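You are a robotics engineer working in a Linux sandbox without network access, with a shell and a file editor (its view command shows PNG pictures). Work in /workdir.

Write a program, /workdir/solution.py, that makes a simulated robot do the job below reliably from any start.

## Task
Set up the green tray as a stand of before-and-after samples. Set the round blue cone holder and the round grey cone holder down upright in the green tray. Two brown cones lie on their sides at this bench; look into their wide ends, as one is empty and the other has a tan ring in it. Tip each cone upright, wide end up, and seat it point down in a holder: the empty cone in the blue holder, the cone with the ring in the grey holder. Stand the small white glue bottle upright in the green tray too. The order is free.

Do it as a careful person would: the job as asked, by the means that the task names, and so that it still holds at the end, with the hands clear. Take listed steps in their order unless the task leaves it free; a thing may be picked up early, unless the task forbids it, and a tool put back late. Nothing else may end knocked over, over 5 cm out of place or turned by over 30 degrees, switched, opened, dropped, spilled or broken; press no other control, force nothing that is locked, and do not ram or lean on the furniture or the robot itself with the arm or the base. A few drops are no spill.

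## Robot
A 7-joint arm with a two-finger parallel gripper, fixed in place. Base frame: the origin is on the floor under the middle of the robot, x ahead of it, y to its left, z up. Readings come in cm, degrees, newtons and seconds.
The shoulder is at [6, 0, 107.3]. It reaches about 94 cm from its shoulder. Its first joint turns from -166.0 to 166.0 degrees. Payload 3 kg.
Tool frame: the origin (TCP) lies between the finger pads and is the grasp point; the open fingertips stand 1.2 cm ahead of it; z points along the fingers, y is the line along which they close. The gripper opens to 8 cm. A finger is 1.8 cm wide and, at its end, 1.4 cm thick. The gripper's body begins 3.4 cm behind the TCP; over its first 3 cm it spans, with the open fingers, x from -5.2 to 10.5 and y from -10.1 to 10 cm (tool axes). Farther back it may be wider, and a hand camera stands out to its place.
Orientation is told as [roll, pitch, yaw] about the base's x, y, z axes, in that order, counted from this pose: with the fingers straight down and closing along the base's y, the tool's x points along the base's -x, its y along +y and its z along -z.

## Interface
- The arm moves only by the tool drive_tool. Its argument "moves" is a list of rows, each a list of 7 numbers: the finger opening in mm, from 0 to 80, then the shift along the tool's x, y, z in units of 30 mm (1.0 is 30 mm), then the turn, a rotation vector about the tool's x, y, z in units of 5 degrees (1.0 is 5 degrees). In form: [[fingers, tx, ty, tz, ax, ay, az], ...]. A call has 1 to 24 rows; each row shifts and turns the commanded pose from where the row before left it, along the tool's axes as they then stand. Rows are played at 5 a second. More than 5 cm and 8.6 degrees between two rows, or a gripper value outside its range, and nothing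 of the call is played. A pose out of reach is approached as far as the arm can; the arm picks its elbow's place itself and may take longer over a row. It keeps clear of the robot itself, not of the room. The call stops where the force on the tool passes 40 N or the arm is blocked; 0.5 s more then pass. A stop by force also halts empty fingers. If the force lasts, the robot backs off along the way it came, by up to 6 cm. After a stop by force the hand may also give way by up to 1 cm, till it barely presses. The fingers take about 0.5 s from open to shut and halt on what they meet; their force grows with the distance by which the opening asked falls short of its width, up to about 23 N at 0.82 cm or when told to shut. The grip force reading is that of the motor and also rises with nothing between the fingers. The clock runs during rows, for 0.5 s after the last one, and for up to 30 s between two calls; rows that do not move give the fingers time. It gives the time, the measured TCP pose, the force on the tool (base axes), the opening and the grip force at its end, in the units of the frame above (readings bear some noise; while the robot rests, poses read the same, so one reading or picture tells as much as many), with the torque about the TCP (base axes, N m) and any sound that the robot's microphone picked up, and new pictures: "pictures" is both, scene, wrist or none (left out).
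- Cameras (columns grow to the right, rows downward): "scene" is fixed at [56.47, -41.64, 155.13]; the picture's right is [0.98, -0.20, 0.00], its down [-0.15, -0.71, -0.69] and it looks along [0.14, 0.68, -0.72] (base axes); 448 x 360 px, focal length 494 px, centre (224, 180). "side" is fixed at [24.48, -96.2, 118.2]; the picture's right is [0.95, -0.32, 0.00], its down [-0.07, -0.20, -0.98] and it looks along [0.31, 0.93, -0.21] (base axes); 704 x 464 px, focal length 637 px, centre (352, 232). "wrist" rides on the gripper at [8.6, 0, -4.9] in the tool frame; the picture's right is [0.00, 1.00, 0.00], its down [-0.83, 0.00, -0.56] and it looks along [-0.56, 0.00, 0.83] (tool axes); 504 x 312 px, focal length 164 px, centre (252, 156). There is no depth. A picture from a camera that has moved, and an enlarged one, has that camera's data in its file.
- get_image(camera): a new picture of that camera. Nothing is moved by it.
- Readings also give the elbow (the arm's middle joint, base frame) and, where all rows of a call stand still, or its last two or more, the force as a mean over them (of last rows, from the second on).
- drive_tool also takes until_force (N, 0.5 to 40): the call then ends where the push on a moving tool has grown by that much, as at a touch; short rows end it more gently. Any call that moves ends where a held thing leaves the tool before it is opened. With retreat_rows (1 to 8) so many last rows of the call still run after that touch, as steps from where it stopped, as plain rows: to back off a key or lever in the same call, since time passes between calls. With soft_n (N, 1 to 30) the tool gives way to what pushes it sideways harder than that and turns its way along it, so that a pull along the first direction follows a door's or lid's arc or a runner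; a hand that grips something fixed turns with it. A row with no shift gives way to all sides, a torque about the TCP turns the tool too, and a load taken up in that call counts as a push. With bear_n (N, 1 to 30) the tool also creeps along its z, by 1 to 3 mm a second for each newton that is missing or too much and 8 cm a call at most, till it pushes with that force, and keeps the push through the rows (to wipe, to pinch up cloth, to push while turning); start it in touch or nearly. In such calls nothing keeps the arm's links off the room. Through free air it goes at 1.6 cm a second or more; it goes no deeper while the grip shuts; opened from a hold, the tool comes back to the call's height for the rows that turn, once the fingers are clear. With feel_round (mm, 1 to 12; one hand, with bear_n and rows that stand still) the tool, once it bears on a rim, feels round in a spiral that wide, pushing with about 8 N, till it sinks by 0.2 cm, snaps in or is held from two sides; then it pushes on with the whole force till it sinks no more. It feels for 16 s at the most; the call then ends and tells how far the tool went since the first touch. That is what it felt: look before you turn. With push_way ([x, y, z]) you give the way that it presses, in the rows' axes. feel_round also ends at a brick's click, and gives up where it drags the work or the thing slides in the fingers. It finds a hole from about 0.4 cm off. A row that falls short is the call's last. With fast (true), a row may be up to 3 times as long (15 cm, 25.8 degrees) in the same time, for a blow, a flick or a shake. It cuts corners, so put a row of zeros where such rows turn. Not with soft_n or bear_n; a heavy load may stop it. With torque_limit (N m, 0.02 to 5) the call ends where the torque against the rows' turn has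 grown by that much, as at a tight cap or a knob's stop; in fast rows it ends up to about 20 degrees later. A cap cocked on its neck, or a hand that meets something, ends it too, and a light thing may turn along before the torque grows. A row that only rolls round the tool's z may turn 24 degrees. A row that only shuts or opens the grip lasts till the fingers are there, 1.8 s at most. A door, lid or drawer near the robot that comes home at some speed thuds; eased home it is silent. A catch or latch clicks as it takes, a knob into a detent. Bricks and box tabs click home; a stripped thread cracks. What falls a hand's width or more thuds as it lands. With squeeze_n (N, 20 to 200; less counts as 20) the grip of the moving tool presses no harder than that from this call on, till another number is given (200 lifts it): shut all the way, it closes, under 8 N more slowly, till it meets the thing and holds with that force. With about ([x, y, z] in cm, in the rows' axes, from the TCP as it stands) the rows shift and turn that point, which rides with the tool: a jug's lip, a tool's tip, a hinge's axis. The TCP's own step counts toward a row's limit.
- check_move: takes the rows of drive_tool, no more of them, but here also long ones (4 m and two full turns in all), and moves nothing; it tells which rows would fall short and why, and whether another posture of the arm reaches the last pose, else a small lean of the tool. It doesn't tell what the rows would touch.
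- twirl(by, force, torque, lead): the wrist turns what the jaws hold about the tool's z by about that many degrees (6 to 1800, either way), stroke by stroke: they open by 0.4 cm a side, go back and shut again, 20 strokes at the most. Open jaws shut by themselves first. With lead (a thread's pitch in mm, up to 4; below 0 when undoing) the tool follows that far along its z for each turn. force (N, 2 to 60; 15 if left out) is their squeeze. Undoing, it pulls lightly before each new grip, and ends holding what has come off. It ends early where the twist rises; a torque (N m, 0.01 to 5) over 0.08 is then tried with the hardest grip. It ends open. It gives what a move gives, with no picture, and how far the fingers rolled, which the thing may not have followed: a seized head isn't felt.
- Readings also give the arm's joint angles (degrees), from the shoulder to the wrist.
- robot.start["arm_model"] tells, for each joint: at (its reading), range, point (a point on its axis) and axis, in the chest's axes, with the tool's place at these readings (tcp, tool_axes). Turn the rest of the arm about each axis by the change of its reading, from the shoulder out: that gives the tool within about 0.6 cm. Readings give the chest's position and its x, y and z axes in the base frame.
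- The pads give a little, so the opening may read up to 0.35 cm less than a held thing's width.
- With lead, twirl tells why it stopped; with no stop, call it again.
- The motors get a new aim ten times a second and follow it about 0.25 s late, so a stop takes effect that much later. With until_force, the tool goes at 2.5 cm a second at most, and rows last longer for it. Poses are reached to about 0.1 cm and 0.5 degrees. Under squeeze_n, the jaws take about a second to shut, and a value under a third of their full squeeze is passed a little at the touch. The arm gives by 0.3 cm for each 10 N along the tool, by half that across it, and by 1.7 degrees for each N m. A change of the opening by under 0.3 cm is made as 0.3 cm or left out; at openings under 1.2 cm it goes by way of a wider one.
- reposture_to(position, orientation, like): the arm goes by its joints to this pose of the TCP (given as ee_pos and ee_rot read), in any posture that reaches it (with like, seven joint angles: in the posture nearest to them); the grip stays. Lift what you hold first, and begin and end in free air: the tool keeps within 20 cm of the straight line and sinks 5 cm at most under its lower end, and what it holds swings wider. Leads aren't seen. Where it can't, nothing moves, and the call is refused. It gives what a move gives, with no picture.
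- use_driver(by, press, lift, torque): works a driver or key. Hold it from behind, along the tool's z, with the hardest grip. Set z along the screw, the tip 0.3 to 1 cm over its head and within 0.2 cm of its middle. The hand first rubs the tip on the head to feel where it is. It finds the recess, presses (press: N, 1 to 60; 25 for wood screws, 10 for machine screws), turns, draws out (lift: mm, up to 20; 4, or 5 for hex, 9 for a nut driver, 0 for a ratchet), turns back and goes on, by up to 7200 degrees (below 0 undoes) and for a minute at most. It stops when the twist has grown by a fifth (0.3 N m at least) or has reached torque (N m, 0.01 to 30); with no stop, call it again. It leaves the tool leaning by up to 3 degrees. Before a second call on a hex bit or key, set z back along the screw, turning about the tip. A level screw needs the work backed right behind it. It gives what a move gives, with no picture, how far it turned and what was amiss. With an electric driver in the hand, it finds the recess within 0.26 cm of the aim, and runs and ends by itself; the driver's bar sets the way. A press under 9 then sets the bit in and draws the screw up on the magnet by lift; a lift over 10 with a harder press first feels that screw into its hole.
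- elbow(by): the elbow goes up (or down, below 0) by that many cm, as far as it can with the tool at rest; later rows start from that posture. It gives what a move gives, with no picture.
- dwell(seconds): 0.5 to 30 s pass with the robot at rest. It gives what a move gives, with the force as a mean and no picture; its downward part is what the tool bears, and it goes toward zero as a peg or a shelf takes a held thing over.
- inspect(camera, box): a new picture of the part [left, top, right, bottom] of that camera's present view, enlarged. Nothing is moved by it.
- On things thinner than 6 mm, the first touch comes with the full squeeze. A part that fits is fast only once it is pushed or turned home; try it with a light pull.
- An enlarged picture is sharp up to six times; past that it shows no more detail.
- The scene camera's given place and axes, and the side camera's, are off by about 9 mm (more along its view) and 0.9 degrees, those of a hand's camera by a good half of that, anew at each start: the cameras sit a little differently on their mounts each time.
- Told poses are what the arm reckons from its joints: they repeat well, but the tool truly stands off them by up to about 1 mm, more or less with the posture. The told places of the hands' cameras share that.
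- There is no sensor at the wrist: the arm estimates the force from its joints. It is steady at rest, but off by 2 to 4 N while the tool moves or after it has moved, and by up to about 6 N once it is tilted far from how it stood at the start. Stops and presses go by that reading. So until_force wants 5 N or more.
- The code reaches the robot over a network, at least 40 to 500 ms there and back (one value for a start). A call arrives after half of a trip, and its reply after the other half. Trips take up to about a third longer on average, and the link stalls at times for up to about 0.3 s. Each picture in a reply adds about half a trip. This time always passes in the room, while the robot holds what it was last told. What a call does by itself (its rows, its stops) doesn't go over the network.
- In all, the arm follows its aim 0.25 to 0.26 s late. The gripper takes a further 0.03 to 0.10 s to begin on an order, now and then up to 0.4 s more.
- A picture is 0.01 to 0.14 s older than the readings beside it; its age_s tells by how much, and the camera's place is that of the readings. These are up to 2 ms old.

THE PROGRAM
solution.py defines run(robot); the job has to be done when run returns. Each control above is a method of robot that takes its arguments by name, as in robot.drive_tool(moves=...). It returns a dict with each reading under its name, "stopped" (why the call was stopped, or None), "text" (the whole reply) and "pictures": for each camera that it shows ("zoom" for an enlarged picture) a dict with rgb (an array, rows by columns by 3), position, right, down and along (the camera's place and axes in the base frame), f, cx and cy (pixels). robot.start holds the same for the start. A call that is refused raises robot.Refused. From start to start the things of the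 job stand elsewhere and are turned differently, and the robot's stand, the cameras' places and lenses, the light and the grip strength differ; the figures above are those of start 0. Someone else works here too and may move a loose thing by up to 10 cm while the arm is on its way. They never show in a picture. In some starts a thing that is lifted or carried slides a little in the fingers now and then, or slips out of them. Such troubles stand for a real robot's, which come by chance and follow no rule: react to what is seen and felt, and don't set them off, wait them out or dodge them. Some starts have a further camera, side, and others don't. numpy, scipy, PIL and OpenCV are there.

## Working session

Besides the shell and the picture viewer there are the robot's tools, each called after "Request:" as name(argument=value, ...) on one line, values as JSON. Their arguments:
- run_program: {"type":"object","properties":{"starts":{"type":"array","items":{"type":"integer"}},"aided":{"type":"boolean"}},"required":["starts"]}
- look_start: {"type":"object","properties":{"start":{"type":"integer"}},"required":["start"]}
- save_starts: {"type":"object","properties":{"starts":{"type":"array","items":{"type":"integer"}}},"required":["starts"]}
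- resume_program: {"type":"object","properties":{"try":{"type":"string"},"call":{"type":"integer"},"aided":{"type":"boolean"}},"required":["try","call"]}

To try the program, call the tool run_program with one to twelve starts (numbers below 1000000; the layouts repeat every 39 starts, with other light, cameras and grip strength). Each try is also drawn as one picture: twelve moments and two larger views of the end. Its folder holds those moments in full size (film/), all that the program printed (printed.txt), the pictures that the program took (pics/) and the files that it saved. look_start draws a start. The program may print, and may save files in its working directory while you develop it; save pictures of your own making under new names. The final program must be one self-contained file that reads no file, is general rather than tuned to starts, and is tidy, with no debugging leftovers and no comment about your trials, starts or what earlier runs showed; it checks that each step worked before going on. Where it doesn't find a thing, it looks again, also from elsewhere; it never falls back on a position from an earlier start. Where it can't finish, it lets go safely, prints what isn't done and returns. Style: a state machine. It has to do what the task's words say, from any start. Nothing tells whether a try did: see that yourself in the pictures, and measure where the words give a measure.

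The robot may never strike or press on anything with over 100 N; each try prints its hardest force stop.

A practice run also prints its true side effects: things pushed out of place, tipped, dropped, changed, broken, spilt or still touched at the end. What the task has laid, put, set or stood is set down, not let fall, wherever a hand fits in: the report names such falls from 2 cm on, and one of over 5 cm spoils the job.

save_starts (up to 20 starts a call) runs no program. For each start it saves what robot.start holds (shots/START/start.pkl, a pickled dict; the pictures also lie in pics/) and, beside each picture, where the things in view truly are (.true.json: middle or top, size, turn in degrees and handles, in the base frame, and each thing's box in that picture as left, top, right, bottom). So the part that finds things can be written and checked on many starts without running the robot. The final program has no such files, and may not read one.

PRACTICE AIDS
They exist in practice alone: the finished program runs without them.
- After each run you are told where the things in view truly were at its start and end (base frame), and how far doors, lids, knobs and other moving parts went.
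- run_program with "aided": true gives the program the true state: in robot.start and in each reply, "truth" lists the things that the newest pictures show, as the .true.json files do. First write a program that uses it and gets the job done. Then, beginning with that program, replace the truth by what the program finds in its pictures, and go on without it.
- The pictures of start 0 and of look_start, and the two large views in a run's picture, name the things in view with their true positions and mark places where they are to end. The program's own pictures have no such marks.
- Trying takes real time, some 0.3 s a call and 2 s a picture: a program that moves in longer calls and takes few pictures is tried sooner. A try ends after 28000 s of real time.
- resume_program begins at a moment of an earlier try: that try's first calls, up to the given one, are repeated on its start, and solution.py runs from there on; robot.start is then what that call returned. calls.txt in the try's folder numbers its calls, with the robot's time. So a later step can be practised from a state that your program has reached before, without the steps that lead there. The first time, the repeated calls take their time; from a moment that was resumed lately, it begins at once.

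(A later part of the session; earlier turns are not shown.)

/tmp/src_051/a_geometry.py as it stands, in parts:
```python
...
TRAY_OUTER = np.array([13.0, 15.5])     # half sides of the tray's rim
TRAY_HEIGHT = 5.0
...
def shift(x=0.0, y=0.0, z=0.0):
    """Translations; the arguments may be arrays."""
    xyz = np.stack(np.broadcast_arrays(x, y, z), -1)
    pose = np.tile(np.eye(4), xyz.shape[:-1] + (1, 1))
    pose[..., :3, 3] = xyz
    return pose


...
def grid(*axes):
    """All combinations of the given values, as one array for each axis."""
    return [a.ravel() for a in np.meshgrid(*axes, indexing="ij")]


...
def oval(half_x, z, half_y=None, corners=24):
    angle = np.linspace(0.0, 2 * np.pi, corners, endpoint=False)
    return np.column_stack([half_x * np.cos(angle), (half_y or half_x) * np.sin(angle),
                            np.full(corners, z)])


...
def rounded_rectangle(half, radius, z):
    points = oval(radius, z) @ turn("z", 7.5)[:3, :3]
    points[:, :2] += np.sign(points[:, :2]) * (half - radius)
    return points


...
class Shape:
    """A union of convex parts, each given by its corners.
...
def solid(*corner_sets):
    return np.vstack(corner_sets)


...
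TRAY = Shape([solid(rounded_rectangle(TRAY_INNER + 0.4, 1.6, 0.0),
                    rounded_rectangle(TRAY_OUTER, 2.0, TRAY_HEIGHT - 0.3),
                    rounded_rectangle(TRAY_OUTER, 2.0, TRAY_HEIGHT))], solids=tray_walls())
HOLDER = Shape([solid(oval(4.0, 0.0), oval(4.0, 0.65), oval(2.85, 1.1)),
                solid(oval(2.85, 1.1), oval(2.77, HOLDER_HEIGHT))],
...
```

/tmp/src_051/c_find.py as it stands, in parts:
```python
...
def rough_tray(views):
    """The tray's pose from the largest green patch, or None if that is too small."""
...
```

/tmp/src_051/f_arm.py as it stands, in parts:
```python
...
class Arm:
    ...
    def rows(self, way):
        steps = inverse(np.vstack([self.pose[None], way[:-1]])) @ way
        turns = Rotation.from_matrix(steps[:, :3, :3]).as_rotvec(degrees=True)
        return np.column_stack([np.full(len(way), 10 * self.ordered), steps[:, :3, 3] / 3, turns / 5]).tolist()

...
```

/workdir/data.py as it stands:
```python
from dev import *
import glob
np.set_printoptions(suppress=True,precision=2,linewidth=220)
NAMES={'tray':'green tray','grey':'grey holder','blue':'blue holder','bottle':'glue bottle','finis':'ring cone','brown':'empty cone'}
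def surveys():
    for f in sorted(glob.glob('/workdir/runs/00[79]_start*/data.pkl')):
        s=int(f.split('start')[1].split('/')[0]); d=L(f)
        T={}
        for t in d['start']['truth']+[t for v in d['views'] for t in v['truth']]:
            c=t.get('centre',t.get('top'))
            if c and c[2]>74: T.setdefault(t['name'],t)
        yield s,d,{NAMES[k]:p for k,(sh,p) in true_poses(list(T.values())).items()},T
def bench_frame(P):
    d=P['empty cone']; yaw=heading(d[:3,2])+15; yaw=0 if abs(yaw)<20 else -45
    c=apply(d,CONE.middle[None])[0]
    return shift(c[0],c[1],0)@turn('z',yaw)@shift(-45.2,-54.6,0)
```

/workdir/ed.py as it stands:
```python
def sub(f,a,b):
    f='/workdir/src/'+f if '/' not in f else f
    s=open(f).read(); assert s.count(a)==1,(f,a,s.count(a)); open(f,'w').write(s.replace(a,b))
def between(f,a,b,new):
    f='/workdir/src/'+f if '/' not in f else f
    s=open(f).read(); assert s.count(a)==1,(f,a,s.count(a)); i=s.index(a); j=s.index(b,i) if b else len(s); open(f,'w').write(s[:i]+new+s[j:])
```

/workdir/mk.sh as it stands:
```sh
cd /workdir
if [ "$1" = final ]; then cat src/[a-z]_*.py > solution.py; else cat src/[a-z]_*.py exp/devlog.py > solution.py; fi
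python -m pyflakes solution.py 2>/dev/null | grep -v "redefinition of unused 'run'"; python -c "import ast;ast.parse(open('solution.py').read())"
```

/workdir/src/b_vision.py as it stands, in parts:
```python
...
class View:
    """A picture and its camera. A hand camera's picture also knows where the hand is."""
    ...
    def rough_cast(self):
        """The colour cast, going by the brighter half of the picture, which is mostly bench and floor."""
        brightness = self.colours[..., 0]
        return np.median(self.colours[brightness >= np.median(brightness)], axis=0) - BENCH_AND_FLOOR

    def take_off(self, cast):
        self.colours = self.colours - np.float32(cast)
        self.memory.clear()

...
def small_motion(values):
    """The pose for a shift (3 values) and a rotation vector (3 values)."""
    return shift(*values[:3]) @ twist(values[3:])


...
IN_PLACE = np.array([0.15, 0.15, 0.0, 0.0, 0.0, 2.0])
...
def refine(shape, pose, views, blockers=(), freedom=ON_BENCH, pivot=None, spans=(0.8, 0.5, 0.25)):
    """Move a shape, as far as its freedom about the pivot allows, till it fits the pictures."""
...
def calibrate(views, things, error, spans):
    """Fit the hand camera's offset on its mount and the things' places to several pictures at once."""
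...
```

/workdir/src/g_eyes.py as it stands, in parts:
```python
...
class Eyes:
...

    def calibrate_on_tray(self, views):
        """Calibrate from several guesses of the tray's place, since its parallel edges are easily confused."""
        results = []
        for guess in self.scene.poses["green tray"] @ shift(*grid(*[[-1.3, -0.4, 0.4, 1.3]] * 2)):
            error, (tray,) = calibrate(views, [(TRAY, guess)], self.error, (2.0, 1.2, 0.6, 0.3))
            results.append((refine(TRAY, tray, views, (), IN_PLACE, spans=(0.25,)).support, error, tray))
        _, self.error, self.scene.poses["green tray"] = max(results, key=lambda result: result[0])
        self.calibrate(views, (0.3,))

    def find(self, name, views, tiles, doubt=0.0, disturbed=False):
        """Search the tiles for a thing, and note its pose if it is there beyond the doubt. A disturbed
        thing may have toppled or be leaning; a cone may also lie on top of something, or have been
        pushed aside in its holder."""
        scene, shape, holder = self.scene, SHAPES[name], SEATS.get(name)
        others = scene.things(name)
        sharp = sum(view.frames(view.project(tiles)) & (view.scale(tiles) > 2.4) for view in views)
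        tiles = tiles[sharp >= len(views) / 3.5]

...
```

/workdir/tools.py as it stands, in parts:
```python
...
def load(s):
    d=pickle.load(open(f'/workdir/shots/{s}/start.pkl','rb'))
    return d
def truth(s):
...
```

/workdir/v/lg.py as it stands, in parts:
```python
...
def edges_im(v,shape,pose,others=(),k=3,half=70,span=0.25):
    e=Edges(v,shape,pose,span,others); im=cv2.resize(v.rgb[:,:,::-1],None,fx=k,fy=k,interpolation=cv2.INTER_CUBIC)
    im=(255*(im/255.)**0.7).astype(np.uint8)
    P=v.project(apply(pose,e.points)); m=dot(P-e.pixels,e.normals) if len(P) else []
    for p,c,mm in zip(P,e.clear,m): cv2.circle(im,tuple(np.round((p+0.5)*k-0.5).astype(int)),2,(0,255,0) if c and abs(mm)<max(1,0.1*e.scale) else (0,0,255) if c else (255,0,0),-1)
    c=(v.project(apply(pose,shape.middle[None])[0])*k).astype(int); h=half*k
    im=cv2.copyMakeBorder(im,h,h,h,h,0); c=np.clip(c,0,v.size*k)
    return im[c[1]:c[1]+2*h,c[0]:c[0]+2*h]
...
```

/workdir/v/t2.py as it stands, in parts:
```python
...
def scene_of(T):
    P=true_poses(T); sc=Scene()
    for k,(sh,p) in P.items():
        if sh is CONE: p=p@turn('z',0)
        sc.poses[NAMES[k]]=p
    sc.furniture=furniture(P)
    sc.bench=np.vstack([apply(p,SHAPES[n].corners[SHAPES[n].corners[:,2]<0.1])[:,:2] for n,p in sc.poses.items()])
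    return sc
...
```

```bash
cd /workdir && bash mk.sh && cat > v/c6.py <<'EOF'
from lg import *
from t2 import scene_of,truth
import pickle,time
variant=sys.argv[1]; part=int(sys.argv[2]); nparts=int(sys.argv[3])
D=pickle.load(open('/tmp/first_pics.pkl','rb')); SC={}; out={}
keys=sorted(D)[part::nparts]
if len(sys.argv)>4: keys=[int(a) for a in sys.argv[4:]]
D={k:D[k] for k in keys}
if variant.startswith('crease'):
    w=float(variant[6:]); TRAY.creases=[rounded_rectangle(TRAY_OUTER-w,2.0-w,TRAY_HEIGHT)]
for s in keys:
    d=D[s]
    if s%39 not in SC: SC[s%39]=scene_of(truth(s%39))
    T=SC[s%39].poses['green tray']
    vs=[View(p,d['mount']) for p in d['pics'][:3]]; cast=View(d['start']['wrist']).rough_cast()
    for v in vs: v.take_off(cast)
    rough=rough_tray(vs)
    if rough is None: print(s,'none'); continue
    res=[]; t0=time.time()
    for guess in rough @ shift(*grid(*[[-1.3, -0.4, 0.4, 1.3]] * 2)):
        error,(tray,)=calibrate(vs,[(TRAY,guess)],np.zeros(6),(2.0,1.2,0.6,0.3))
        res.append((refine(TRAY,tray,vs,(),IN_PLACE,spans=(0.25,)).support,error,tray))
    res.sort(key=lambda x:-x[0]); out[s]=(res,T)
    sp,e,t=res[0]; off=(t-T)[:2,3]
    good=sum(np.linalg.norm((r[2]-t)[:2,3])<0.1 for r in res)
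    rival=[r[0] for r in res if np.linalg.norm((r[2]-t)[:2,3])>0.25]
    print(s,'sup %.2f rival %.2f n %d off %.2f'%(sp,rival[0] if rival else 0,good,np.linalg.norm(off)),e.round(2),'%.1fs'%(time.time()-t0),flush=True)
pickle.dump(out,open('/tmp/cal_%s_%d.pkl'%(variant,part),'wb'))
EOF
cd v; export OMP_NUM_THREADS=1 OPENBLAS_NUM_THREADS=1; (python c6.py base 0 2 > /tmp/cb0.txt 2>&1 &) ; python c6.py base 1 2 > /tmp/cb1.txt 2>&1; sleep 10; cat /tmp/cb0.txt /tmp/cb1.txt | awk '{print $1,$3,$5,$7,$9}' | sort -k5 -n -r | head -30; tail -2 /tmp/cb0.txt
```

```text
1 0.92 0.84 1 0.58
400 0.86 0.83 3 0.50
30 0.81 0.80 3 0.47
12 0.97 0.81 8 0.35
26 0.96 0.44 15 0.23
218 0.96 0.70 13 0.23
122 0.98 0.65 15 0.23
36 0.96 0.74 14 0.22
401 0.89 0.75 14 0.21
406 0.89 0.00 16 0.19
394 0.94 0.71 15 0.19
15 0.96 0.74 14 0.18
388 0.97 0.00 16 0.17
358 0.85 0.65 14 0.17
219 0.96 0.50 15 0.17
128 0.97 0.80 15 0.17
356 0.98 0.73 13 0.16
221 0.94 0.63 15 0.16
6 0.94 0.00 16 0.15
34 0.98 0.00 16 0.15
21 0.90 0.72 15 0.15
148 0.97 0.87 13 0.15
13 0.92 0.86 10 0.15
77 0.95 0.00 15 0.14
38 0.95 0.77 14 0.14
364 0.94 0.00 15 0.14
346 0.98 0.71 2 0.14
28 0.94 0.00 16 0.14
203 0.95 0.74 15 0.14
2 0.96 0.79 12 0.14
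405 sup 0.95 rival 0.84 n 10 off 0.06 [ 0.16  0.03  0.79 -0.06  0.18 -0.08] 2.0s
407 sup 0.87 rival 0.73 n 14 off 0.03 [-0.06  0.16 -0.09  0.07 -0.04  0.06] 1.8s
```

```bash
cd /workdir/v; export OMP_NUM_THREADS=1 OPENBLAS_NUM_THREADS=1; for v in crease0.9 crease0.7 crease0.5; do echo $v; python c6.py $v 0 1 1 400 30 12 346 13 26 218; done; cat > c7.py <<'EOF'
from lg import *
from t2 import scene_of,truth
import pickle
D=pickle.load(open('/tmp/first_pics.pkl','rb')); rows=[]
R={**pickle.load(open('/tmp/cal_base_0.pkl','rb')),**pickle.load(open('/tmp/cal_base_1.pkl','rb'))}
for s in map(int,sys.argv[1:]):
    d=D[s]; sp,e,t=R[s][0][0]; vs=[View(p,d['mount']) for p in d['pics'][:3]]; cast=View(d['start']['wrist']).rough_cast(); ims=[]
    for v in vs:
        v.take_off(cast); v.camera=v.told@small_motion(e); ims.append(cv2.resize(edges_im(v,TRAY,t,k=3,half=110),(500,500),interpolation=cv2.INTER_AREA))
    rows.append(np.hstack(ims))
cv2.imwrite('a.png',np.vstack(rows))
EOF
```

```text
crease0.9
1 sup 0.74 rival 0.58 n 10 off 0.21 [-0.25 -0.45  1.35  0.11 -0.12  0.1 ] 3.1s
400 sup 0.75 rival 0.60 n 7 off 0.08 [-0.23  0.1   0.81 -0.38 -0.37  0.04] 2.1s
30 sup 0.64 rival 0.55 n 6 off 0.10 [-0.15  0.19  0.44 -0.18 -0.07  0.  ] 2.3s
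12 sup 0.83 rival 0.70 n 9 off 0.34 [0.35 0.47 1.03 0.36 0.31 0.19] 2.4s
346 sup 0.79 rival 0.69 n 3 off 0.12 [ 0.39  0.32  1.5  -0.16  0.19  0.13] 2.4s
13 sup 0.74 rival 0.64 n 7 off 0.18 [ 0.21  0.37  0.11 -0.4   0.3   0.13] 2.5s
26 sup 0.84 rival 0.64 n 14 off 0.23 [-0.16  0.28  0.15 -0.14 -0.13 -0.03] 2.5s
218 sup 0.77 rival 0.69 n 11 off 0.25 [-0.25 -0.17 -0.63  0.17 -0.25 -0.04] 2.4s
crease0.7
1 sup 0.80 rival 0.64 n 10 off 0.17 [-0.2  -0.46  1.11 -0.09 -0.14 -0.07] 2.6s
400 sup 0.79 rival 0.67 n 8 off 0.02 [-0.2   0.25  0.65 -0.27 -0.33 -0.24] 2.6s
30 sup 0.74 rival 0.62 n 8 off 0.04 [-0.12  0.21  0.2  -0.29 -0.12 -0.01] 2.5s
12 sup 0.89 rival 0.71 n 9 off 0.33 [0.42 0.5  0.84 0.35 0.26 0.14] 2.4s
346 sup 0.90 rival 0.69 n 3 off 0.10 [ 0.42  0.49  1.4   0.03  0.24 -0.07] 2.9s
13 sup 0.83 rival 0.68 n 7 off 0.11 [ 0.26  0.41 -0.11 -0.46  0.27  0.03] 2.5s
26 sup 0.90 rival 0.55 n 15 off 0.21 [-0.07  0.3  -0.01 -0.17 -0.23 -0.12] 2.4s
218 sup 0.85 rival 0.71 n 10 off 0.21 [-0.15 -0.16 -0.8   0.16 -0.37 -0.03] 2.5s
crease0.5
1 sup 0.57 rival 0.51 n 7 off 0.13 [-0.21 -0.27  0.98 -0.01 -0.11 -0.03] 2.0s
400 sup 0.55 rival 0.54 n 3 off 0.16 [-0.32  0.32  0.5  -0.14 -0.04 -0.4 ] 1.6s
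30 sup 0.57 rival 0.52 n 3 off 0.12 [-0.05  0.14 -0.05 -0.43 -0.22 -0.08] 1.6s
12 sup 0.66 rival 0.58 n 6 off 0.33 [ 0.35  0.22  0.63 -0.02  0.39  0.07] 1.5s
346 sup 0.63 rival 0.58 n 1 off 0.14 [ 0.33  0.25  1.16 -0.29  0.35  0.04] 1.6s
13 sup 0.59 rival 0.54 n 3 off 0.04 [ 0.26  0.32 -0.35 -0.69  0.22  0.07] 1.9s
26 sup 0.64 rival 0.54 n 11 off 0.22 [-0.08  0.27 -0.1  -0.23 -0.19 -0.1 ] 2.0s
218 sup 0.68 rival 0.51 n 13 off 0.23 [-0.16 -0.16 -0.89  0.13 -0.26 -0.08] 1.7s
```

```bash
cd /workdir/v; export OMP_NUM_THREADS=1 OPENBLAS_NUM_THREADS=1; (python c6.py crease0.72 0 2 > /tmp/cb0.txt 2>&1 &) ; python c6.py crease0.72 1 2 > /tmp/cb1.txt 2>&1; sleep 12; cat /tmp/cb0.txt /tmp/cb1.txt | awk '{print $1,$3,$5,$7,$9}' | sort -k5 -n -r | head -12; echo; cat /tmp/cb0.txt /tmp/cb1.txt | awk '{print $1,$3,$5,$7,$9,$3-$5}' | sort -k6 -n | head; echo;  cat /tmp/cb0.txt /tmp/cb1.txt | awk '{print $1,$3,$5,$7,$9,$3-$5}' | sort -k2 -n | head -8; cat /tmp/cb0.txt /tmp/cb1.txt | awk '{print $1,$3,$5,$7,$9,$3-$5}' | sort -k4 -n | head -8; python - <<'EOF'
import pickle,numpy as np
for v in ('base','crease0.72'):
    R={**pickle.load(open('/tmp/cal_%s_0.pkl'%v,'rb')),**pickle.load(open('/tmp/cal_%s_1.pkl'%v,'rb'))}
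    E=np.array([r[0][0][1] for r in R.values()]); O=np.array([(r[0][0][2]-r[1])[:2,3] for r in R.values()])
    print(v,len(R),'err mean',E.mean(0).round(2),'sd',E.std(0).round(2),'off rms',np.sqrt((O**2).sum(1).mean()).round(3))
EOF
```

```text
132 0.72 0.71 3 0.56
12 0.89 0.72 9 0.33
122 0.89 0.73 14 0.24
36 0.90 0.74 14 0.23
26 0.90 0.71 14 0.21
218 0.85 0.72 10 0.21
398 0.80 0.74 2 0.20
219 0.89 0.00 16 0.19
128 0.90 0.76 13 0.19
401 0.84 0.69 13 0.18
2 0.89 0.72 12 0.17
1 0.80 0.63 10 0.17

132 0.72 0.71 3 0.56 0.01
398 0.80 0.74 2 0.20 0.06
400 0.79 0.70 8 0.02 0.09
10 0.76 0.63 14 0.06 0.13
218 0.85 0.72 10 0.21 0.13
30 0.74 0.61 8 0.05 0.13
358 0.78 0.65 9 0.12 0.13
385 0.80 0.67 15 0.04 0.13
128 0.90 0.76 13 0.19 0.14
15 0.88 0.74 13 0.08 0.14

132 0.72 0.71 3 0.56 0.01
30 0.74 0.61 8 0.05 0.13
10 0.76 0.63 14 0.06 0.13
348 0.76 0.59 14 0.07 0.17
20 0.77 0.58 10 0.07 0.19
32 0.77 0.62 13 0.09 0.15
358 0.78 0.65 9 0.12 0.13
326 0.79 0.00 16 0.06 0.79
398 0.80 0.74 2 0.20 0.06
132 0.72 0.71 3 0.56 0.01
346 0.91 0.70 3 0.10 0.21
13 0.84 0.69 8 0.12 0.15
30 0.74 0.61 8 0.05 0.13
31 0.85 0.67 8 0.10 0.18
392 0.85 0.70 8 0.07 0.15
400 0.79 0.70 8 0.02 0.09
base 125 err mean [-0.06 -0.04 -0.16 -0.16  0.01  0.07] sd [0.22 0.29 0.63 0.26 0.23 0.11] off rms 0.135
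crease0.72 125 err mean [ 0.03  0.04 -0.14 -0.01 -0.08  0.  ] sd [0.25 0.29 0.64 0.27 0.26 0.12] off rms 0.113
```

```bash
cd /workdir/v; export OMP_NUM_THREADS=1 OPENBLAS_NUM_THREADS=1; python - <<'EOF'
import pickle,numpy as np
np.set_printoptions(precision=2,suppress=True,linewidth=200)
for v in ('base','crease0.72'):
    R={**pickle.load(open('/tmp/cal_%s_0.pkl'%v,'rb')),**pickle.load(open('/tmp/cal_%s_1.pkl'%v,'rb'))}
    for s in (132,398,346):
        print(v,s); last=9
        for sp,e,t in R[s][0]:
            if abs(sp-last)>0.008: print('  %.2f'%sp,e,(t-R[s][1])[:2,3])
            last=sp
EOF
sed -i "s#^R=.*#R={**pickle.load(open('/tmp/cal_crease0.72_0.pkl','rb')),**pickle.load(open('/tmp/cal_crease0.72_1.pkl','rb'))}; TRAY.creases=[rounded_rectangle(TRAY_OUTER-.72,1.28,TRAY_HEIGHT)]#" c7.py; python c7.py 132 398
```

```text
base 132
  0.87 [ 0.38  0.14  0.22 -0.21 -0.27 -0.18] [-0.07 -0.03]
  0.81 [ 1.28 -0.46 -0.14 -0.13 -0.75 -0.24] [-1.04  0.02]
  0.80 [ 1.27 -0.46 -0.14 -0.15 -0.74 -0.24] [-1.03  0.02]
  0.79 [-0.59 -0.35 -0.18  0.06 -0.91  1.67] [ 1.3  -0.01]
  0.68 [-0.53 -0.96 -0.78  0.08  0.08  0.79] [ 0.3  -0.09]
base 398
  0.88 [ 0.27 -0.1   1.39 -0.28 -0.3  -0.03] [-0.01  0.06]
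  0.88 [ 0.21 -0.11  1.4  -0.31 -0.22 -0.06] [-0.    0.08]
  0.77 [-0.2  -0.11  1.19 -0.26  0.47 -0.58] [ 0.11 -0.01]
  0.74 [-0.61 -0.35  1.22  0.02 -0.41  1.38] [0.82 0.09]
  0.69 [-0.57 -0.51  0.76 -0.11 -0.17  0.9 ] [ 0.93 -0.23]
  0.65 [ 0.33 -0.56  1.05 -0.17  0.36 -0.66] [-1.15  0.51]
  0.57 [-0.29 -0.8   0.73  0.07 -0.11  0.81] [-0.3   0.54]
base 346
  0.98 [ 0.38  0.35  1.39 -0.15  0.21  0.22] [-0.12  0.06]
  0.71 [-0.14  0.05  1.24 -0.22  0.67  0.02] [ 0.29 -0.13]
  0.70 [-0.13  0.03  1.23 -0.24  0.69  0.03] [ 0.29 -0.1 ]
  0.68 [-0.02  0.15  0.32 -0.21  0.16  0.03] [0.79 0.  ]
  0.66 [-0.1   0.13  1.11 -0.18  0.78  0.05] [0.28 0.07]
  0.64 [-0.05  0.02  1.22 -0.26  0.69  0.05] [ 0.29 -0.02]
  0.62 [ 0.7   0.06  0.46 -0.46  0.32  0.01] [-0.73  0.15]
  0.60 [-0.11  0.22  1.   -0.18  0.72  0.03] [0.28 0.1 ]
crease0.72 132
  0.72 [ 1.09  0.1   0.15  0.38 -0.82  0.04] [-0.56 -0.02]
  0.58 [-0.23 -0.69 -0.44 -0.49  0.1  -0.16] [ 0.34 -0.05]
crease0.72 398
  0.80 [ 1.04  0.26  1.41  0.48 -1.28  0.54] [-0.12 -0.16]
  0.78 [ 0.56  0.01  1.36 -0.05 -0.64  0.08] [-0.02 -0.01]
  0.74 [ 0.53 -0.27  1.18 -0.12 -1.2   0.92] [ 0.35 -0.12]
  0.69 [-0.23 -0.33  1.01 -0.1  -0.07 -0.06] [ 0.58 -0.13]
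  0.60 [ 0.47 -0.29  0.96  0.1   0.07 -0.62] [-0.45 -0.12]
  0.59 [ 0.33 -0.7   0.75 -0.2  -0.38  0.19] [-0.01 -0.18]
  0.44 [ 1.14  0.52 -0.3   0.16 -0.45 -1.  ] [0.18 1.34]
crease0.72 346
  0.91 [ 0.43  0.49  1.42  0.03  0.23 -0.08] [-0.07  0.07]
  0.76 [ 0.16  0.36  1.36  0.02  0.56 -0.17] [0.06 0.01]
  0.71 [ 0.07  0.28  1.33 -0.04  0.67 -0.22] [ 0.12 -0.01]
  0.70 [ 0.01  0.12  1.19 -0.16  0.22  0.01] [0.32 0.42]
  0.66 [ 0.16 -0.17  0.96 -0.05  0.44 -0.02] [0.7  0.04]
  0.65 [-0.1   0.1   1.26 -0.17  0.86 -0.23] [ 0.22 -0.03]
  0.64 [-0.06  0.09  1.22 -0.17  0.85 -0.27] [ 0.25 -0.  ]
  0.57 [-0.42 -0.12  0.97 -0.1   0.33 -0.13] [0.72 0.71]
  0.56 [-0.45 -0.09  0.96 -0.05  0.41 -0.13] [0.72 0.69]
  0.53 [-0.5  -0.09  0.91 -0.07  0.55 -0.13] [0.72 0.64]
  0.49 [ 0.32 -0.74  0.54 -0.83  0.56  0.04] [-0.32  0.4 ]
  0.45 [-0.26 -0.16  0.96 -0.12  0.51 -0.07] [0.7  0.41]
```

View /workdir/v/a.png

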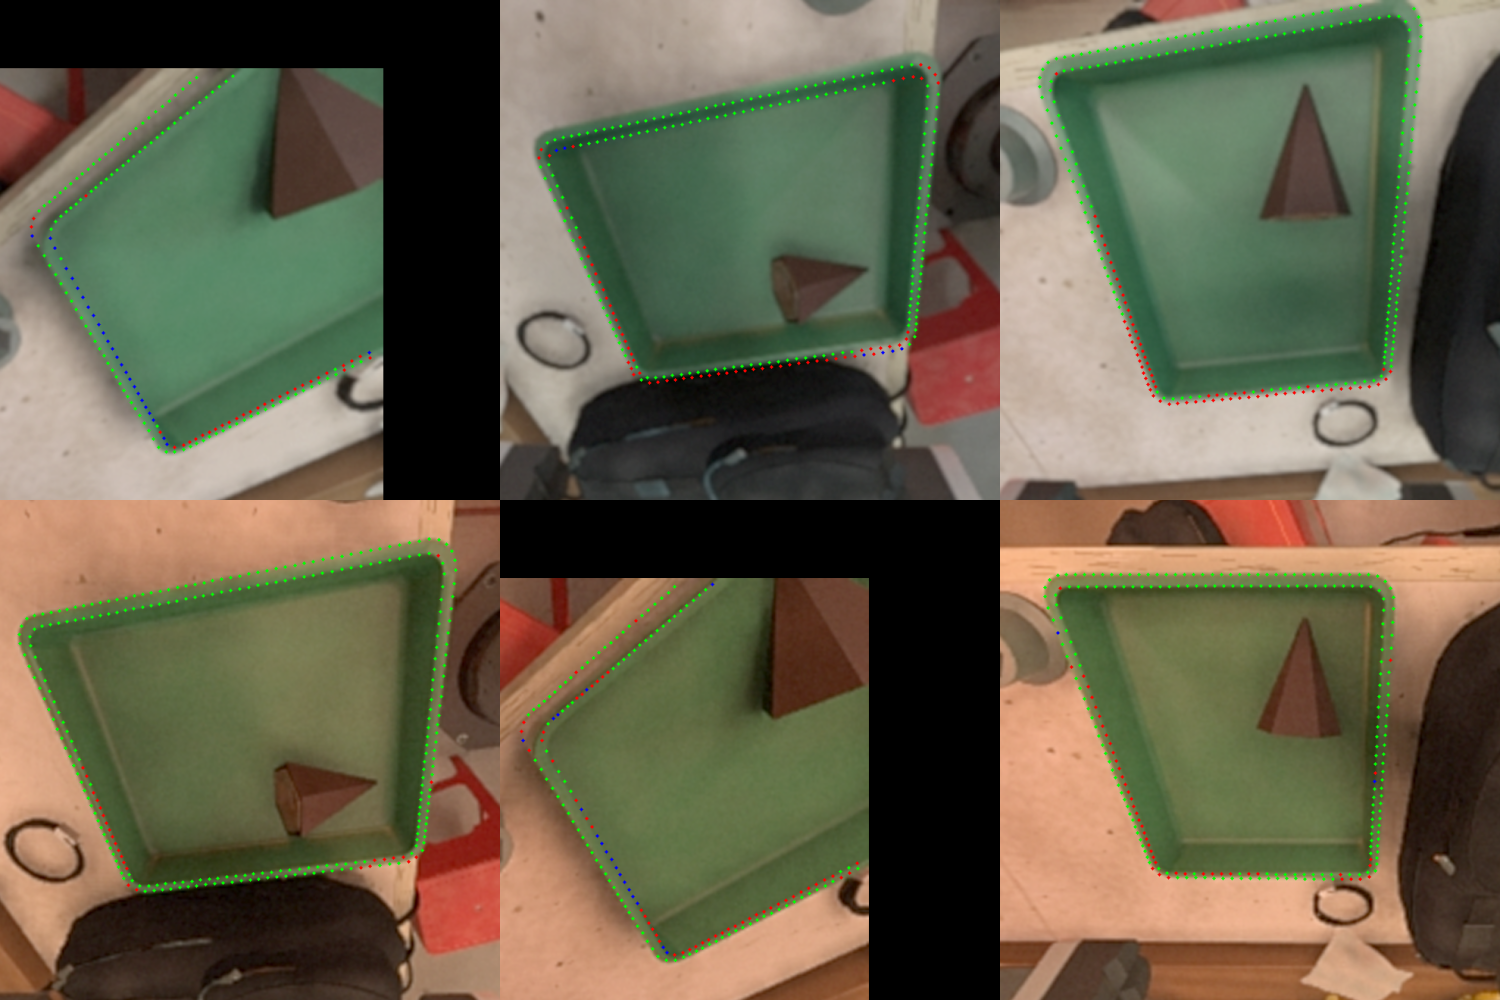

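```bash
cd /workdir/v; export OMP_NUM_THREADS=1 OPENBLAS_NUM_THREADS=1; cat > c8.py <<'EOF'
from lg import *
import pickle
D=pickle.load(open('/tmp/first_pics.pkl','rb'))
R={**pickle.load(open('/tmp/cal_base_0.pkl','rb')),**pickle.load(open('/tmp/cal_base_1.pkl','rb'))}
rows=[]
RIM=Shape(TRAY.parts,creases=[rounded_rectangle(TRAY_OUTER-.72,1.28,TRAY_HEIGHT)])
for s in sorted(R):
    d=D[s]; vs=[View(p,d['mount']) for p in d['pics'][:3]]; cast=View(d['start']['wrist']).rough_cast()
    for v in vs: v.take_off(cast)
    res=[]; seen=[]
    for sp,e,t in R[s][0]:
        if any(np.linalg.norm(e-o)<0.05 for o in seen): continue
        seen.append(e)
        for v in vs: v.camera=v.told@small_motion(e)
        res.append((refine(RIM,t,vs,(),IN_PLACE,spans=(0.25,)).support,sp,e,t))
    res.sort(key=lambda r:-r[0]); b=res[0]
    rival=[r[0] for r in res if np.linalg.norm((r[3]-b[3])[:2,3])>0.25]
    rows.append((s,b[0],b[1],rival[0] if rival else 0,np.linalg.norm((b[3]-R[s][1])[:2,3])))
A=np.array(rows); print(A[np.argsort(-A[:,4])[:8]]); print(A[np.argsort(A[:,1]-A[:,3])[:10]]); print(np.sqrt((A[:,4]**2).mean()))
EOF
python c8.py
```

```text
[[ 12.     0.9    0.95   0.74   0.41]
 [401.     0.83   0.86   0.56   0.3 ]
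 [ 26.     0.89   0.96   0.51   0.23]
 [122.     0.87   0.98   0.61   0.23]
 [218.     0.85   0.96   0.61   0.23]
 [ 36.     0.88   0.96   0.72   0.22]
 [394.     0.84   0.94   0.69   0.19]
 [406.     0.8    0.89   0.     0.19]]
[[132.     0.71   0.87   0.63   0.08]
 [398.     0.72   0.88   0.63   0.06]
 [ 21.     0.8    0.9    0.69   0.15]
 [ 30.     0.74   0.8    0.62   0.1 ]
 [407.     0.81   0.87   0.68   0.03]
 [368.     0.87   0.95   0.74   0.06]
 [ 13.     0.84   0.92   0.7    0.15]
 [397.     0.9    0.97   0.76   0.06]
 [ 24.     0.87   0.94   0.73   0.03]
 [  8.     0.91   0.96   0.77   0.06]]
0.11335120444904426
```

```bash
cd /workdir/v; export OMP_NUM_THREADS=1 OPENBLAS_NUM_THREADS=1; python - <<'EOF'
import pickle,numpy as np
np.set_printoptions(precision=2,suppress=True,linewidth=200)
R={**pickle.load(open('/tmp/cal_base_0.pkl','rb')),**pickle.load(open('/tmp/cal_base_1.pkl','rb'))}
rows=[]
for s,(res,T) in R.items():
    rows.append((s,sum(np.linalg.norm((t-T)[:2,3])<0.25+0.2*(s==12) for sp,e,t in res)))
rows.sort(key=lambda r:r[1]); print(rows[:14])
for s,_ in rows[:5]:
    print(s); 
    for sp,e,t in R[s][0]: print('  %.2f'%sp,e,(t-R[s][1])[:2,3])
EOF
```

```text
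[(346, np.int64(2)), (398, np.int64(6)), (357, np.int64(9)), (132, np.int64(9)), (405, np.int64(10)), (13, np.int64(10)), (70, np.int64(10)), (12, np.int64(11)), (30, np.int64(11)), (351, np.int64(11)), (1, np.int64(11)), (400, np.int64(11)), (2, np.int64(12)), (20, np.int64(12))]
346
  0.98 [ 0.38  0.35  1.39 -0.15  0.21  0.22] [-0.12  0.06]
  0.98 [ 0.4   0.33  1.39 -0.19  0.17  0.25] [-0.13  0.06]
  0.71 [-0.14  0.05  1.24 -0.22  0.67  0.02] [ 0.29 -0.13]
  0.71 [ 0.59 -0.06  0.79 -0.8   0.24  0.06] [-0.44  0.42]
  0.70 [-0.13  0.03  1.23 -0.24  0.69  0.03] [ 0.29 -0.1 ]
  0.69 [ 0.19 -0.24  1.02  0.02  0.32  0.13] [0.79 0.  ]
  0.69 [ 0.19 -0.23  1.02  0.02  0.32  0.13] [0.78 0.01]
  0.68 [-0.02  0.15  0.32 -0.21  0.16  0.03] [0.79 0.  ]
  0.68 [-0.09  0.02  1.22 -0.26  0.72  0.03] [ 0.28 -0.04]
  0.68 [-0.02  0.14  0.31 -0.21  0.17  0.02] [0.79 0.01]
  0.67 [-0.02  0.15  0.31 -0.2   0.16  0.01] [0.79 0.01]
  0.66 [-0.1   0.13  1.11 -0.18  0.78  0.05] [0.28 0.07]
  0.66 [ 0.01  0.22  0.4  -0.16  0.17  0.07] [0.7  0.02]
  0.64 [-0.05  0.02  1.22 -0.26  0.69  0.05] [ 0.29 -0.02]
  0.62 [ 0.7   0.06  0.46 -0.46  0.32  0.01] [-0.73  0.15]
  0.60 [-0.11  0.22  1.   -0.18  0.72  0.03] [0.28 0.1 ]
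398
  0.88 [ 0.27 -0.1   1.39 -0.28 -0.3  -0.03] [-0.01  0.06]
  0.88 [ 0.26 -0.1   1.39 -0.28 -0.29 -0.03] [-0.01  0.07]
  0.88 [ 0.26 -0.1   1.39 -0.29 -0.29 -0.03] [-0.01  0.07]
  0.88 [ 0.21 -0.11  1.4  -0.31 -0.22 -0.06] [-0.    0.08]
  0.77 [-0.2  -0.11  1.19 -0.26  0.47 -0.58] [ 0.11 -0.01]
  0.77 [-0.19 -0.11  1.19 -0.26  0.45 -0.57] [ 0.11 -0.01]
  0.76 [-0.1  -0.26  1.26 -0.09 -0.56  0.91] [0.47 0.03]
  0.76 [-0.22 -0.26  1.28 -0.1  -0.42  0.85] [0.48 0.06]
  0.74 [-0.61 -0.35  1.22  0.02 -0.41  1.38] [0.82 0.09]
  0.74 [-0.59 -0.36  1.21  0.02 -0.44  1.4 ] [0.83 0.07]
  0.69 [-0.57 -0.51  0.76 -0.11 -0.17  0.9 ] [ 0.93 -0.23]
  0.69 [-0.59 -0.48  0.8  -0.05 -0.13  0.89] [ 0.91 -0.23]
  0.65 [ 0.33 -0.56  1.05 -0.17  0.36 -0.66] [-1.15  0.51]
  0.64 [ 0.33 -0.56  1.05 -0.18  0.36 -0.66] [-1.16  0.5 ]
  0.57 [-0.29 -0.8   0.73  0.07 -0.11  0.81] [-0.3   0.54]
  0.57 [ 0.08 -0.32  0.14 -0.25 -0.38  0.08] [-0.17  1.01]
357
  0.94 [ 0.13  0.61  1.46 -0.37  0.16  0.06] [ 0.   -0.08]
  0.94 [ 0.13  0.61  1.46 -0.38  0.16  0.06] [ 0.   -0.08]
  0.94 [ 0.14  0.61  1.46 -0.37  0.16  0.06] [-0.   -0.08]
  0.94 [ 0.14  0.61  1.46 -0.38  0.16  0.06] [-0.   -0.08]
  0.94 [ 0.14  0.61  1.46 -0.37  0.16  0.06] [ 0.   -0.08]
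  0.94 [ 0.14  0.61  1.46 -0.38  0.16  0.06] [ 0.   -0.08]
  0.94 [ 0.14  0.61  1.46 -0.38  0.16  0.06] [-0.   -0.08]
  0.76 [ 0.1  -0.03  1.04 -0.44  0.12  0.06] [ 0.01 -0.08]
  0.64 [-0.08 -0.63  0.53  0.2   0.27  0.19] [-0.12 -0.07]
  0.55 [ 0.04 -0.41  0.67 -0.18  0.13  0.07] [ 0.68 -0.14]
  0.54 [ 0.   -0.4   0.73 -0.08  0.2   0.12] [-0.63  0.  ]
  0.54 [ 0.   -0.4   0.73 -0.09  0.21  0.12] [-0.63 -0.  ]
  0.54 [ 0.   -0.4   0.73 -0.08  0.2   0.12] [-0.63 -0.  ]
  0.53 [-0.1  -0.09  0.12 -0.43 -0.05 -0.  ] [ 0.69 -0.14]
  0.52 [-0.06 -0.07  0.16 -0.34 -0.08 -0.03] [ 0.68 -0.14]
  0.52 [-0.07 -0.06  0.17 -0.33 -0.07 -0.03] [ 0.68 -0.14]
132
  0.87 [ 0.38  0.14  0.22 -0.21 -0.27 -0.18] [-0.07 -0.03]
  0.87 [ 0.38  0.13  0.22 -0.22 -0.26 -0.19] [-0.07 -0.03]
  0.87 [ 0.4   0.15  0.22 -0.2  -0.28 -0.17] [-0.07 -0.03]
  0.86 [ 0.37  0.13  0.22 -0.23 -0.26 -0.19] [-0.06 -0.03]
  0.86 [ 0.38  0.13  0.22 -0.22 -0.27 -0.18] [-0.06 -0.03]
  0.86 [ 0.39  0.13  0.22 -0.23 -0.28 -0.18] [-0.06 -0.04]
  0.86 [ 0.38  0.14  0.22 -0.22 -0.26 -0.18] [-0.06 -0.03]
  0.86 [ 0.38  0.14  0.22 -0.21 -0.27 -0.18] [-0.06 -0.03]
  0.86 [ 0.37  0.13  0.22 -0.23 -0.25 -0.19] [-0.06 -0.03]
  0.81 [ 1.28 -0.46 -0.14 -0.13 -0.75 -0.24] [-1.04  0.02]
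  0.80 [ 1.27 -0.46 -0.14 -0.15 -0.74 -0.24] [-1.03  0.02]
  0.80 [ 1.26 -0.46 -0.14 -0.14 -0.73 -0.23] [-1.04  0.02]
  0.79 [-0.59 -0.35 -0.18  0.06 -0.91  1.67] [ 1.3  -0.01]
  0.79 [-0.59 -0.35 -0.19  0.05 -0.91  1.67] [ 1.3  -0.01]
  0.79 [-0.59 -0.35 -0.19  0.05 -0.91  1.67] [ 1.3 -0. ]
  0.68 [-0.53 -0.96 -0.78  0.08  0.08  0.79] [ 0.3  -0.09]
405
  0.95 [ 0.16  0.03  0.79 -0.06  0.18 -0.08] [0.05 0.02]
  0.95 [ 0.1   0.    0.77 -0.08  0.12  0.2 ] [ 0.09 -0.04]
  0.94 [ 0.16  0.03  0.79 -0.06  0.18 -0.09] [0.06 0.02]
  0.94 [ 0.17  0.03  0.79 -0.06  0.18 -0.09] [0.05 0.02]
  0.94 [ 0.17  0.02  0.79 -0.06  0.17 -0.08] [0.05 0.02]
  0.94 [ 0.17  0.02  0.79 -0.06  0.17 -0.09] [0.05 0.02]
  0.94 [ 0.17  0.02  0.79 -0.06  0.17 -0.08] [0.05 0.02]
  0.94 [ 0.17  0.02  0.79 -0.06  0.17 -0.08] [0.05 0.02]
  0.94 [ 0.17  0.02  0.79 -0.06  0.17 -0.07] [0.05 0.02]
  0.94 [ 0.18  0.02  0.78 -0.06  0.17 -0.09] [0.04 0.02]
  0.84 [ 0.19  0.26  0.03  0.01  0.14 -0.22] [0.1  0.48]
  0.84 [ 0.19  0.26  0.03  0.02  0.14 -0.21] [0.1  0.48]
  0.84 [ 0.19  0.26  0.03  0.02  0.13 -0.18] [0.1  0.48]
  0.73 [ 0.49 -0.   -0.17  0.19  0.2  -0.15] [-0.45  0.47]
  0.65 [-0.02 -0.25 -0.25 -0.34  0.27  0.13] [0.35 0.22]
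  0.52 [ 0.05 -0.7  -0.66 -0.09  0.22 -0.28] [-0.11  0.77]
```

```bash
cd /workdir && cat > /tmp/e1.py <<'EOF'
from ed import *
sub('a_geometry.py','''HOLDER = Shape([solid(oval(4.0, 0.0)''','''TRAY_WITH_RIM = Shape(TRAY.parts, creases=[rounded_rectangle(TRAY_OUTER - 0.72, 1.28, TRAY_HEIGHT)])
HOLDER = Shape([solid(oval(4.0, 0.0)''')
between('g_eyes.py','    def calibrate_on_tray','    def find(','''    def calibrate_on_tray(self, views):
        """Calibrate from several guesses of the tray's place and the camera's height, since the tray's
        parallel edges are easily confused. The result that explains both edges of its rim best is kept."""
        offsets, results = [-1.3, -0.4, 0.4, 1.3], []
        for x, y, depth in itertools.product(offsets, offsets, (-0.7, 0.9)):
            guess = self.scene.poses["green tray"] @ shift(x, y)
            error, (tray,) = calibrate(views, [(TRAY, guess)], depth * np.eye(6)[2], (2.0, 1.2, 0.6, 0.3))
            results.append((refine(TRAY_WITH_RIM, tray, views, (), IN_PLACE, spans=(0.25,)).support, error, tray))
        _, self.error, self.scene.poses["green tray"] = max(results, key=lambda result: result[0])
        self.calibrate(views, (0.3,))

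''')
EOF
cat ed.py; PYTHONPATH=. python /tmp/e1.py; grep -n -A14 "def calibrate_on_tray" src/g_eyes.py; bash mk.sh; cd v; cat > c9.py <<'EOF'
from lg import *
from t2 import scene_of,truth
import pickle,time
part=int(sys.argv[1]); D=pickle.load(open('/tmp/first_pics.pkl','rb')); SC={}
keys=sorted(D)[part::2]; D={k:D[k] for k in keys}
for s in keys:
    d=D[s]
    if s%39 not in SC: SC[s%39]=scene_of(truth(s%39))
    T=SC[s%39].poses['green tray']
    vs=[View(p,d['mount']) for p in d['pics'][:3]]; cast=View(d['start']['wrist']).rough_cast()
    for v in vs: v.take_off(cast)
    rough=rough_tray(vs); res=[]; t0=time.time(); offsets=[-1.3,-0.4,0.4,1.3]
    for x,y,depth in itertools.product(offsets,offsets,(-0.7,0.9)):
        error,(tray,)=calibrate(vs,[(TRAY,rough@shift(x,y))],depth*np.eye(6)[2],(2.0,1.2,0.6,0.3))
        res.append((refine(TRAY_WITH_RIM,tray,vs,(),IN_PLACE,spans=(0.25,)).support,error,tray))
    res.sort(key=lambda x:-x[0]); sp,e,t=res[0]
    e,(t,)=calibrate(vs,[(TRAY,t)],e,(0.3,))
    good=sum(np.linalg.norm((r[2]-t)[:2,3])<0.12 for r in res); rival=[r[0] for r in res if np.linalg.norm((r[2]-t)[:2,3])>0.25]
    print(s,'sup %.2f rival %.2f n %d off %.2f'%(sp,rival[0] if rival else 0,good,np.linalg.norm((t-T)[:2,3])),e.round(2),'%.1fs'%(time.time()-t0),flush=True)
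EOF
export OMP_NUM_THREADS=1 OPENBLAS_NUM_THREADS=1; (python c9.py 0 > /tmp/cb0.txt 2>&1 &) ; python c9.py 1 > /tmp/cb1.txt 2>&1; sleep 15; wc -l /tmp/cb?.txt; cat /tmp/cb0.txt /tmp/cb1.txt | awk '{print $1,$3,$5,$7,$9,$3-$5}' > /tmp/cc.txt; sort -k5 -n -r /tmp/cc.txt | head -5; echo; sort -k6 -n /tmp/cc.txt | head -5; echo; sort -k4 -n /tmp/cc.txt | head -5; tail -1 /tmp/cb1.txt
```

```text
def sub(f,a,b):
    f='/workdir/src/'+f if '/' not in f else f
    s=open(f).read(); assert s.count(a)==1,(f,a,s.count(a)); open(f,'w').write(s.replace(a,b))
def between(f,a,b,new):
    f='/workdir/src/'+f if '/' not in f else f
    s=open(f).read(); assert s.count(a)==1,(f,a,s.count(a)); i=s.index(a); j=s.index(b,i) if b else len(s); open(f,'w').write(s[:i]+new+s[j:])
53:    def calibrate_on_tray(self, views):
54-        """Calibrate from several guesses of the tray's place and the camera's height, since the tray's
55-        parallel edges are easily confused. The result that explains both edges of its rim best is kept."""
56-        offsets, results = [-1.3, -0.4, 0.4, 1.3], []
57-        for x, y, depth in itertools.product(offsets, offsets, (-0.7, 0.9)):
58-            guess = self.scene.poses["green tray"] @ shift(x, y)
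59-            error, (tray,) = calibrate(views, [(TRAY, guess)], depth * np.eye(6)[2], (2.0, 1.2, 0.6, 0.3))
60-            results.append((refine(TRAY_WITH_RIM, tray, views, (), IN_PLACE, spans=(0.25,)).support, error, tray))
61-        _, self.error, self.scene.poses["green tray"] = max(results, key=lambda result: result[0])
62-        self.calibrate(views, (0.3,))
63-
64-    def find(self, name, views, tiles, doubt=0.0, disturbed=False):
65-        """Search the tiles for a thing, and note its pose if it is there beyond the doubt. A disturbed
66-        thing may have toppled or be leaning; a cone may also lie on top of something, or have been
67-        pushed aside in its holder."""
   63 /tmp/cb0.txt
   62 /tmp/cb1.txt
  125 total
12 0.89 0.75 16 0.35 0.14
122 0.87 0.72 29 0.24 0.15
26 0.89 0.74 25 0.23 0.15
218 0.85 0.61 23 0.23 0.24
36 0.88 0.72 28 0.22 0.16

132 0.72 0.70 13 0.07 0.02
398 0.72 0.64 6 0.06 0.08
21 0.80 0.69 26 0.15 0.11
10 0.73 0.61 30 0.11 0.12
30 0.74 0.62 24 0.11 0.12

398 0.72 0.64 6 0.06 0.08
346 0.90 0.75 9 0.11 0.15
132 0.72 0.70 13 0.07 0.02
31 0.85 0.70 14 0.07 0.15
12 0.89 0.75 16 0.35 0.14
406 sup 0.80 rival 0.61 n 27 off 0.19 [ 0.21 -0.   -0.49 -0.35  0.38  0.25] 3.8s
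```

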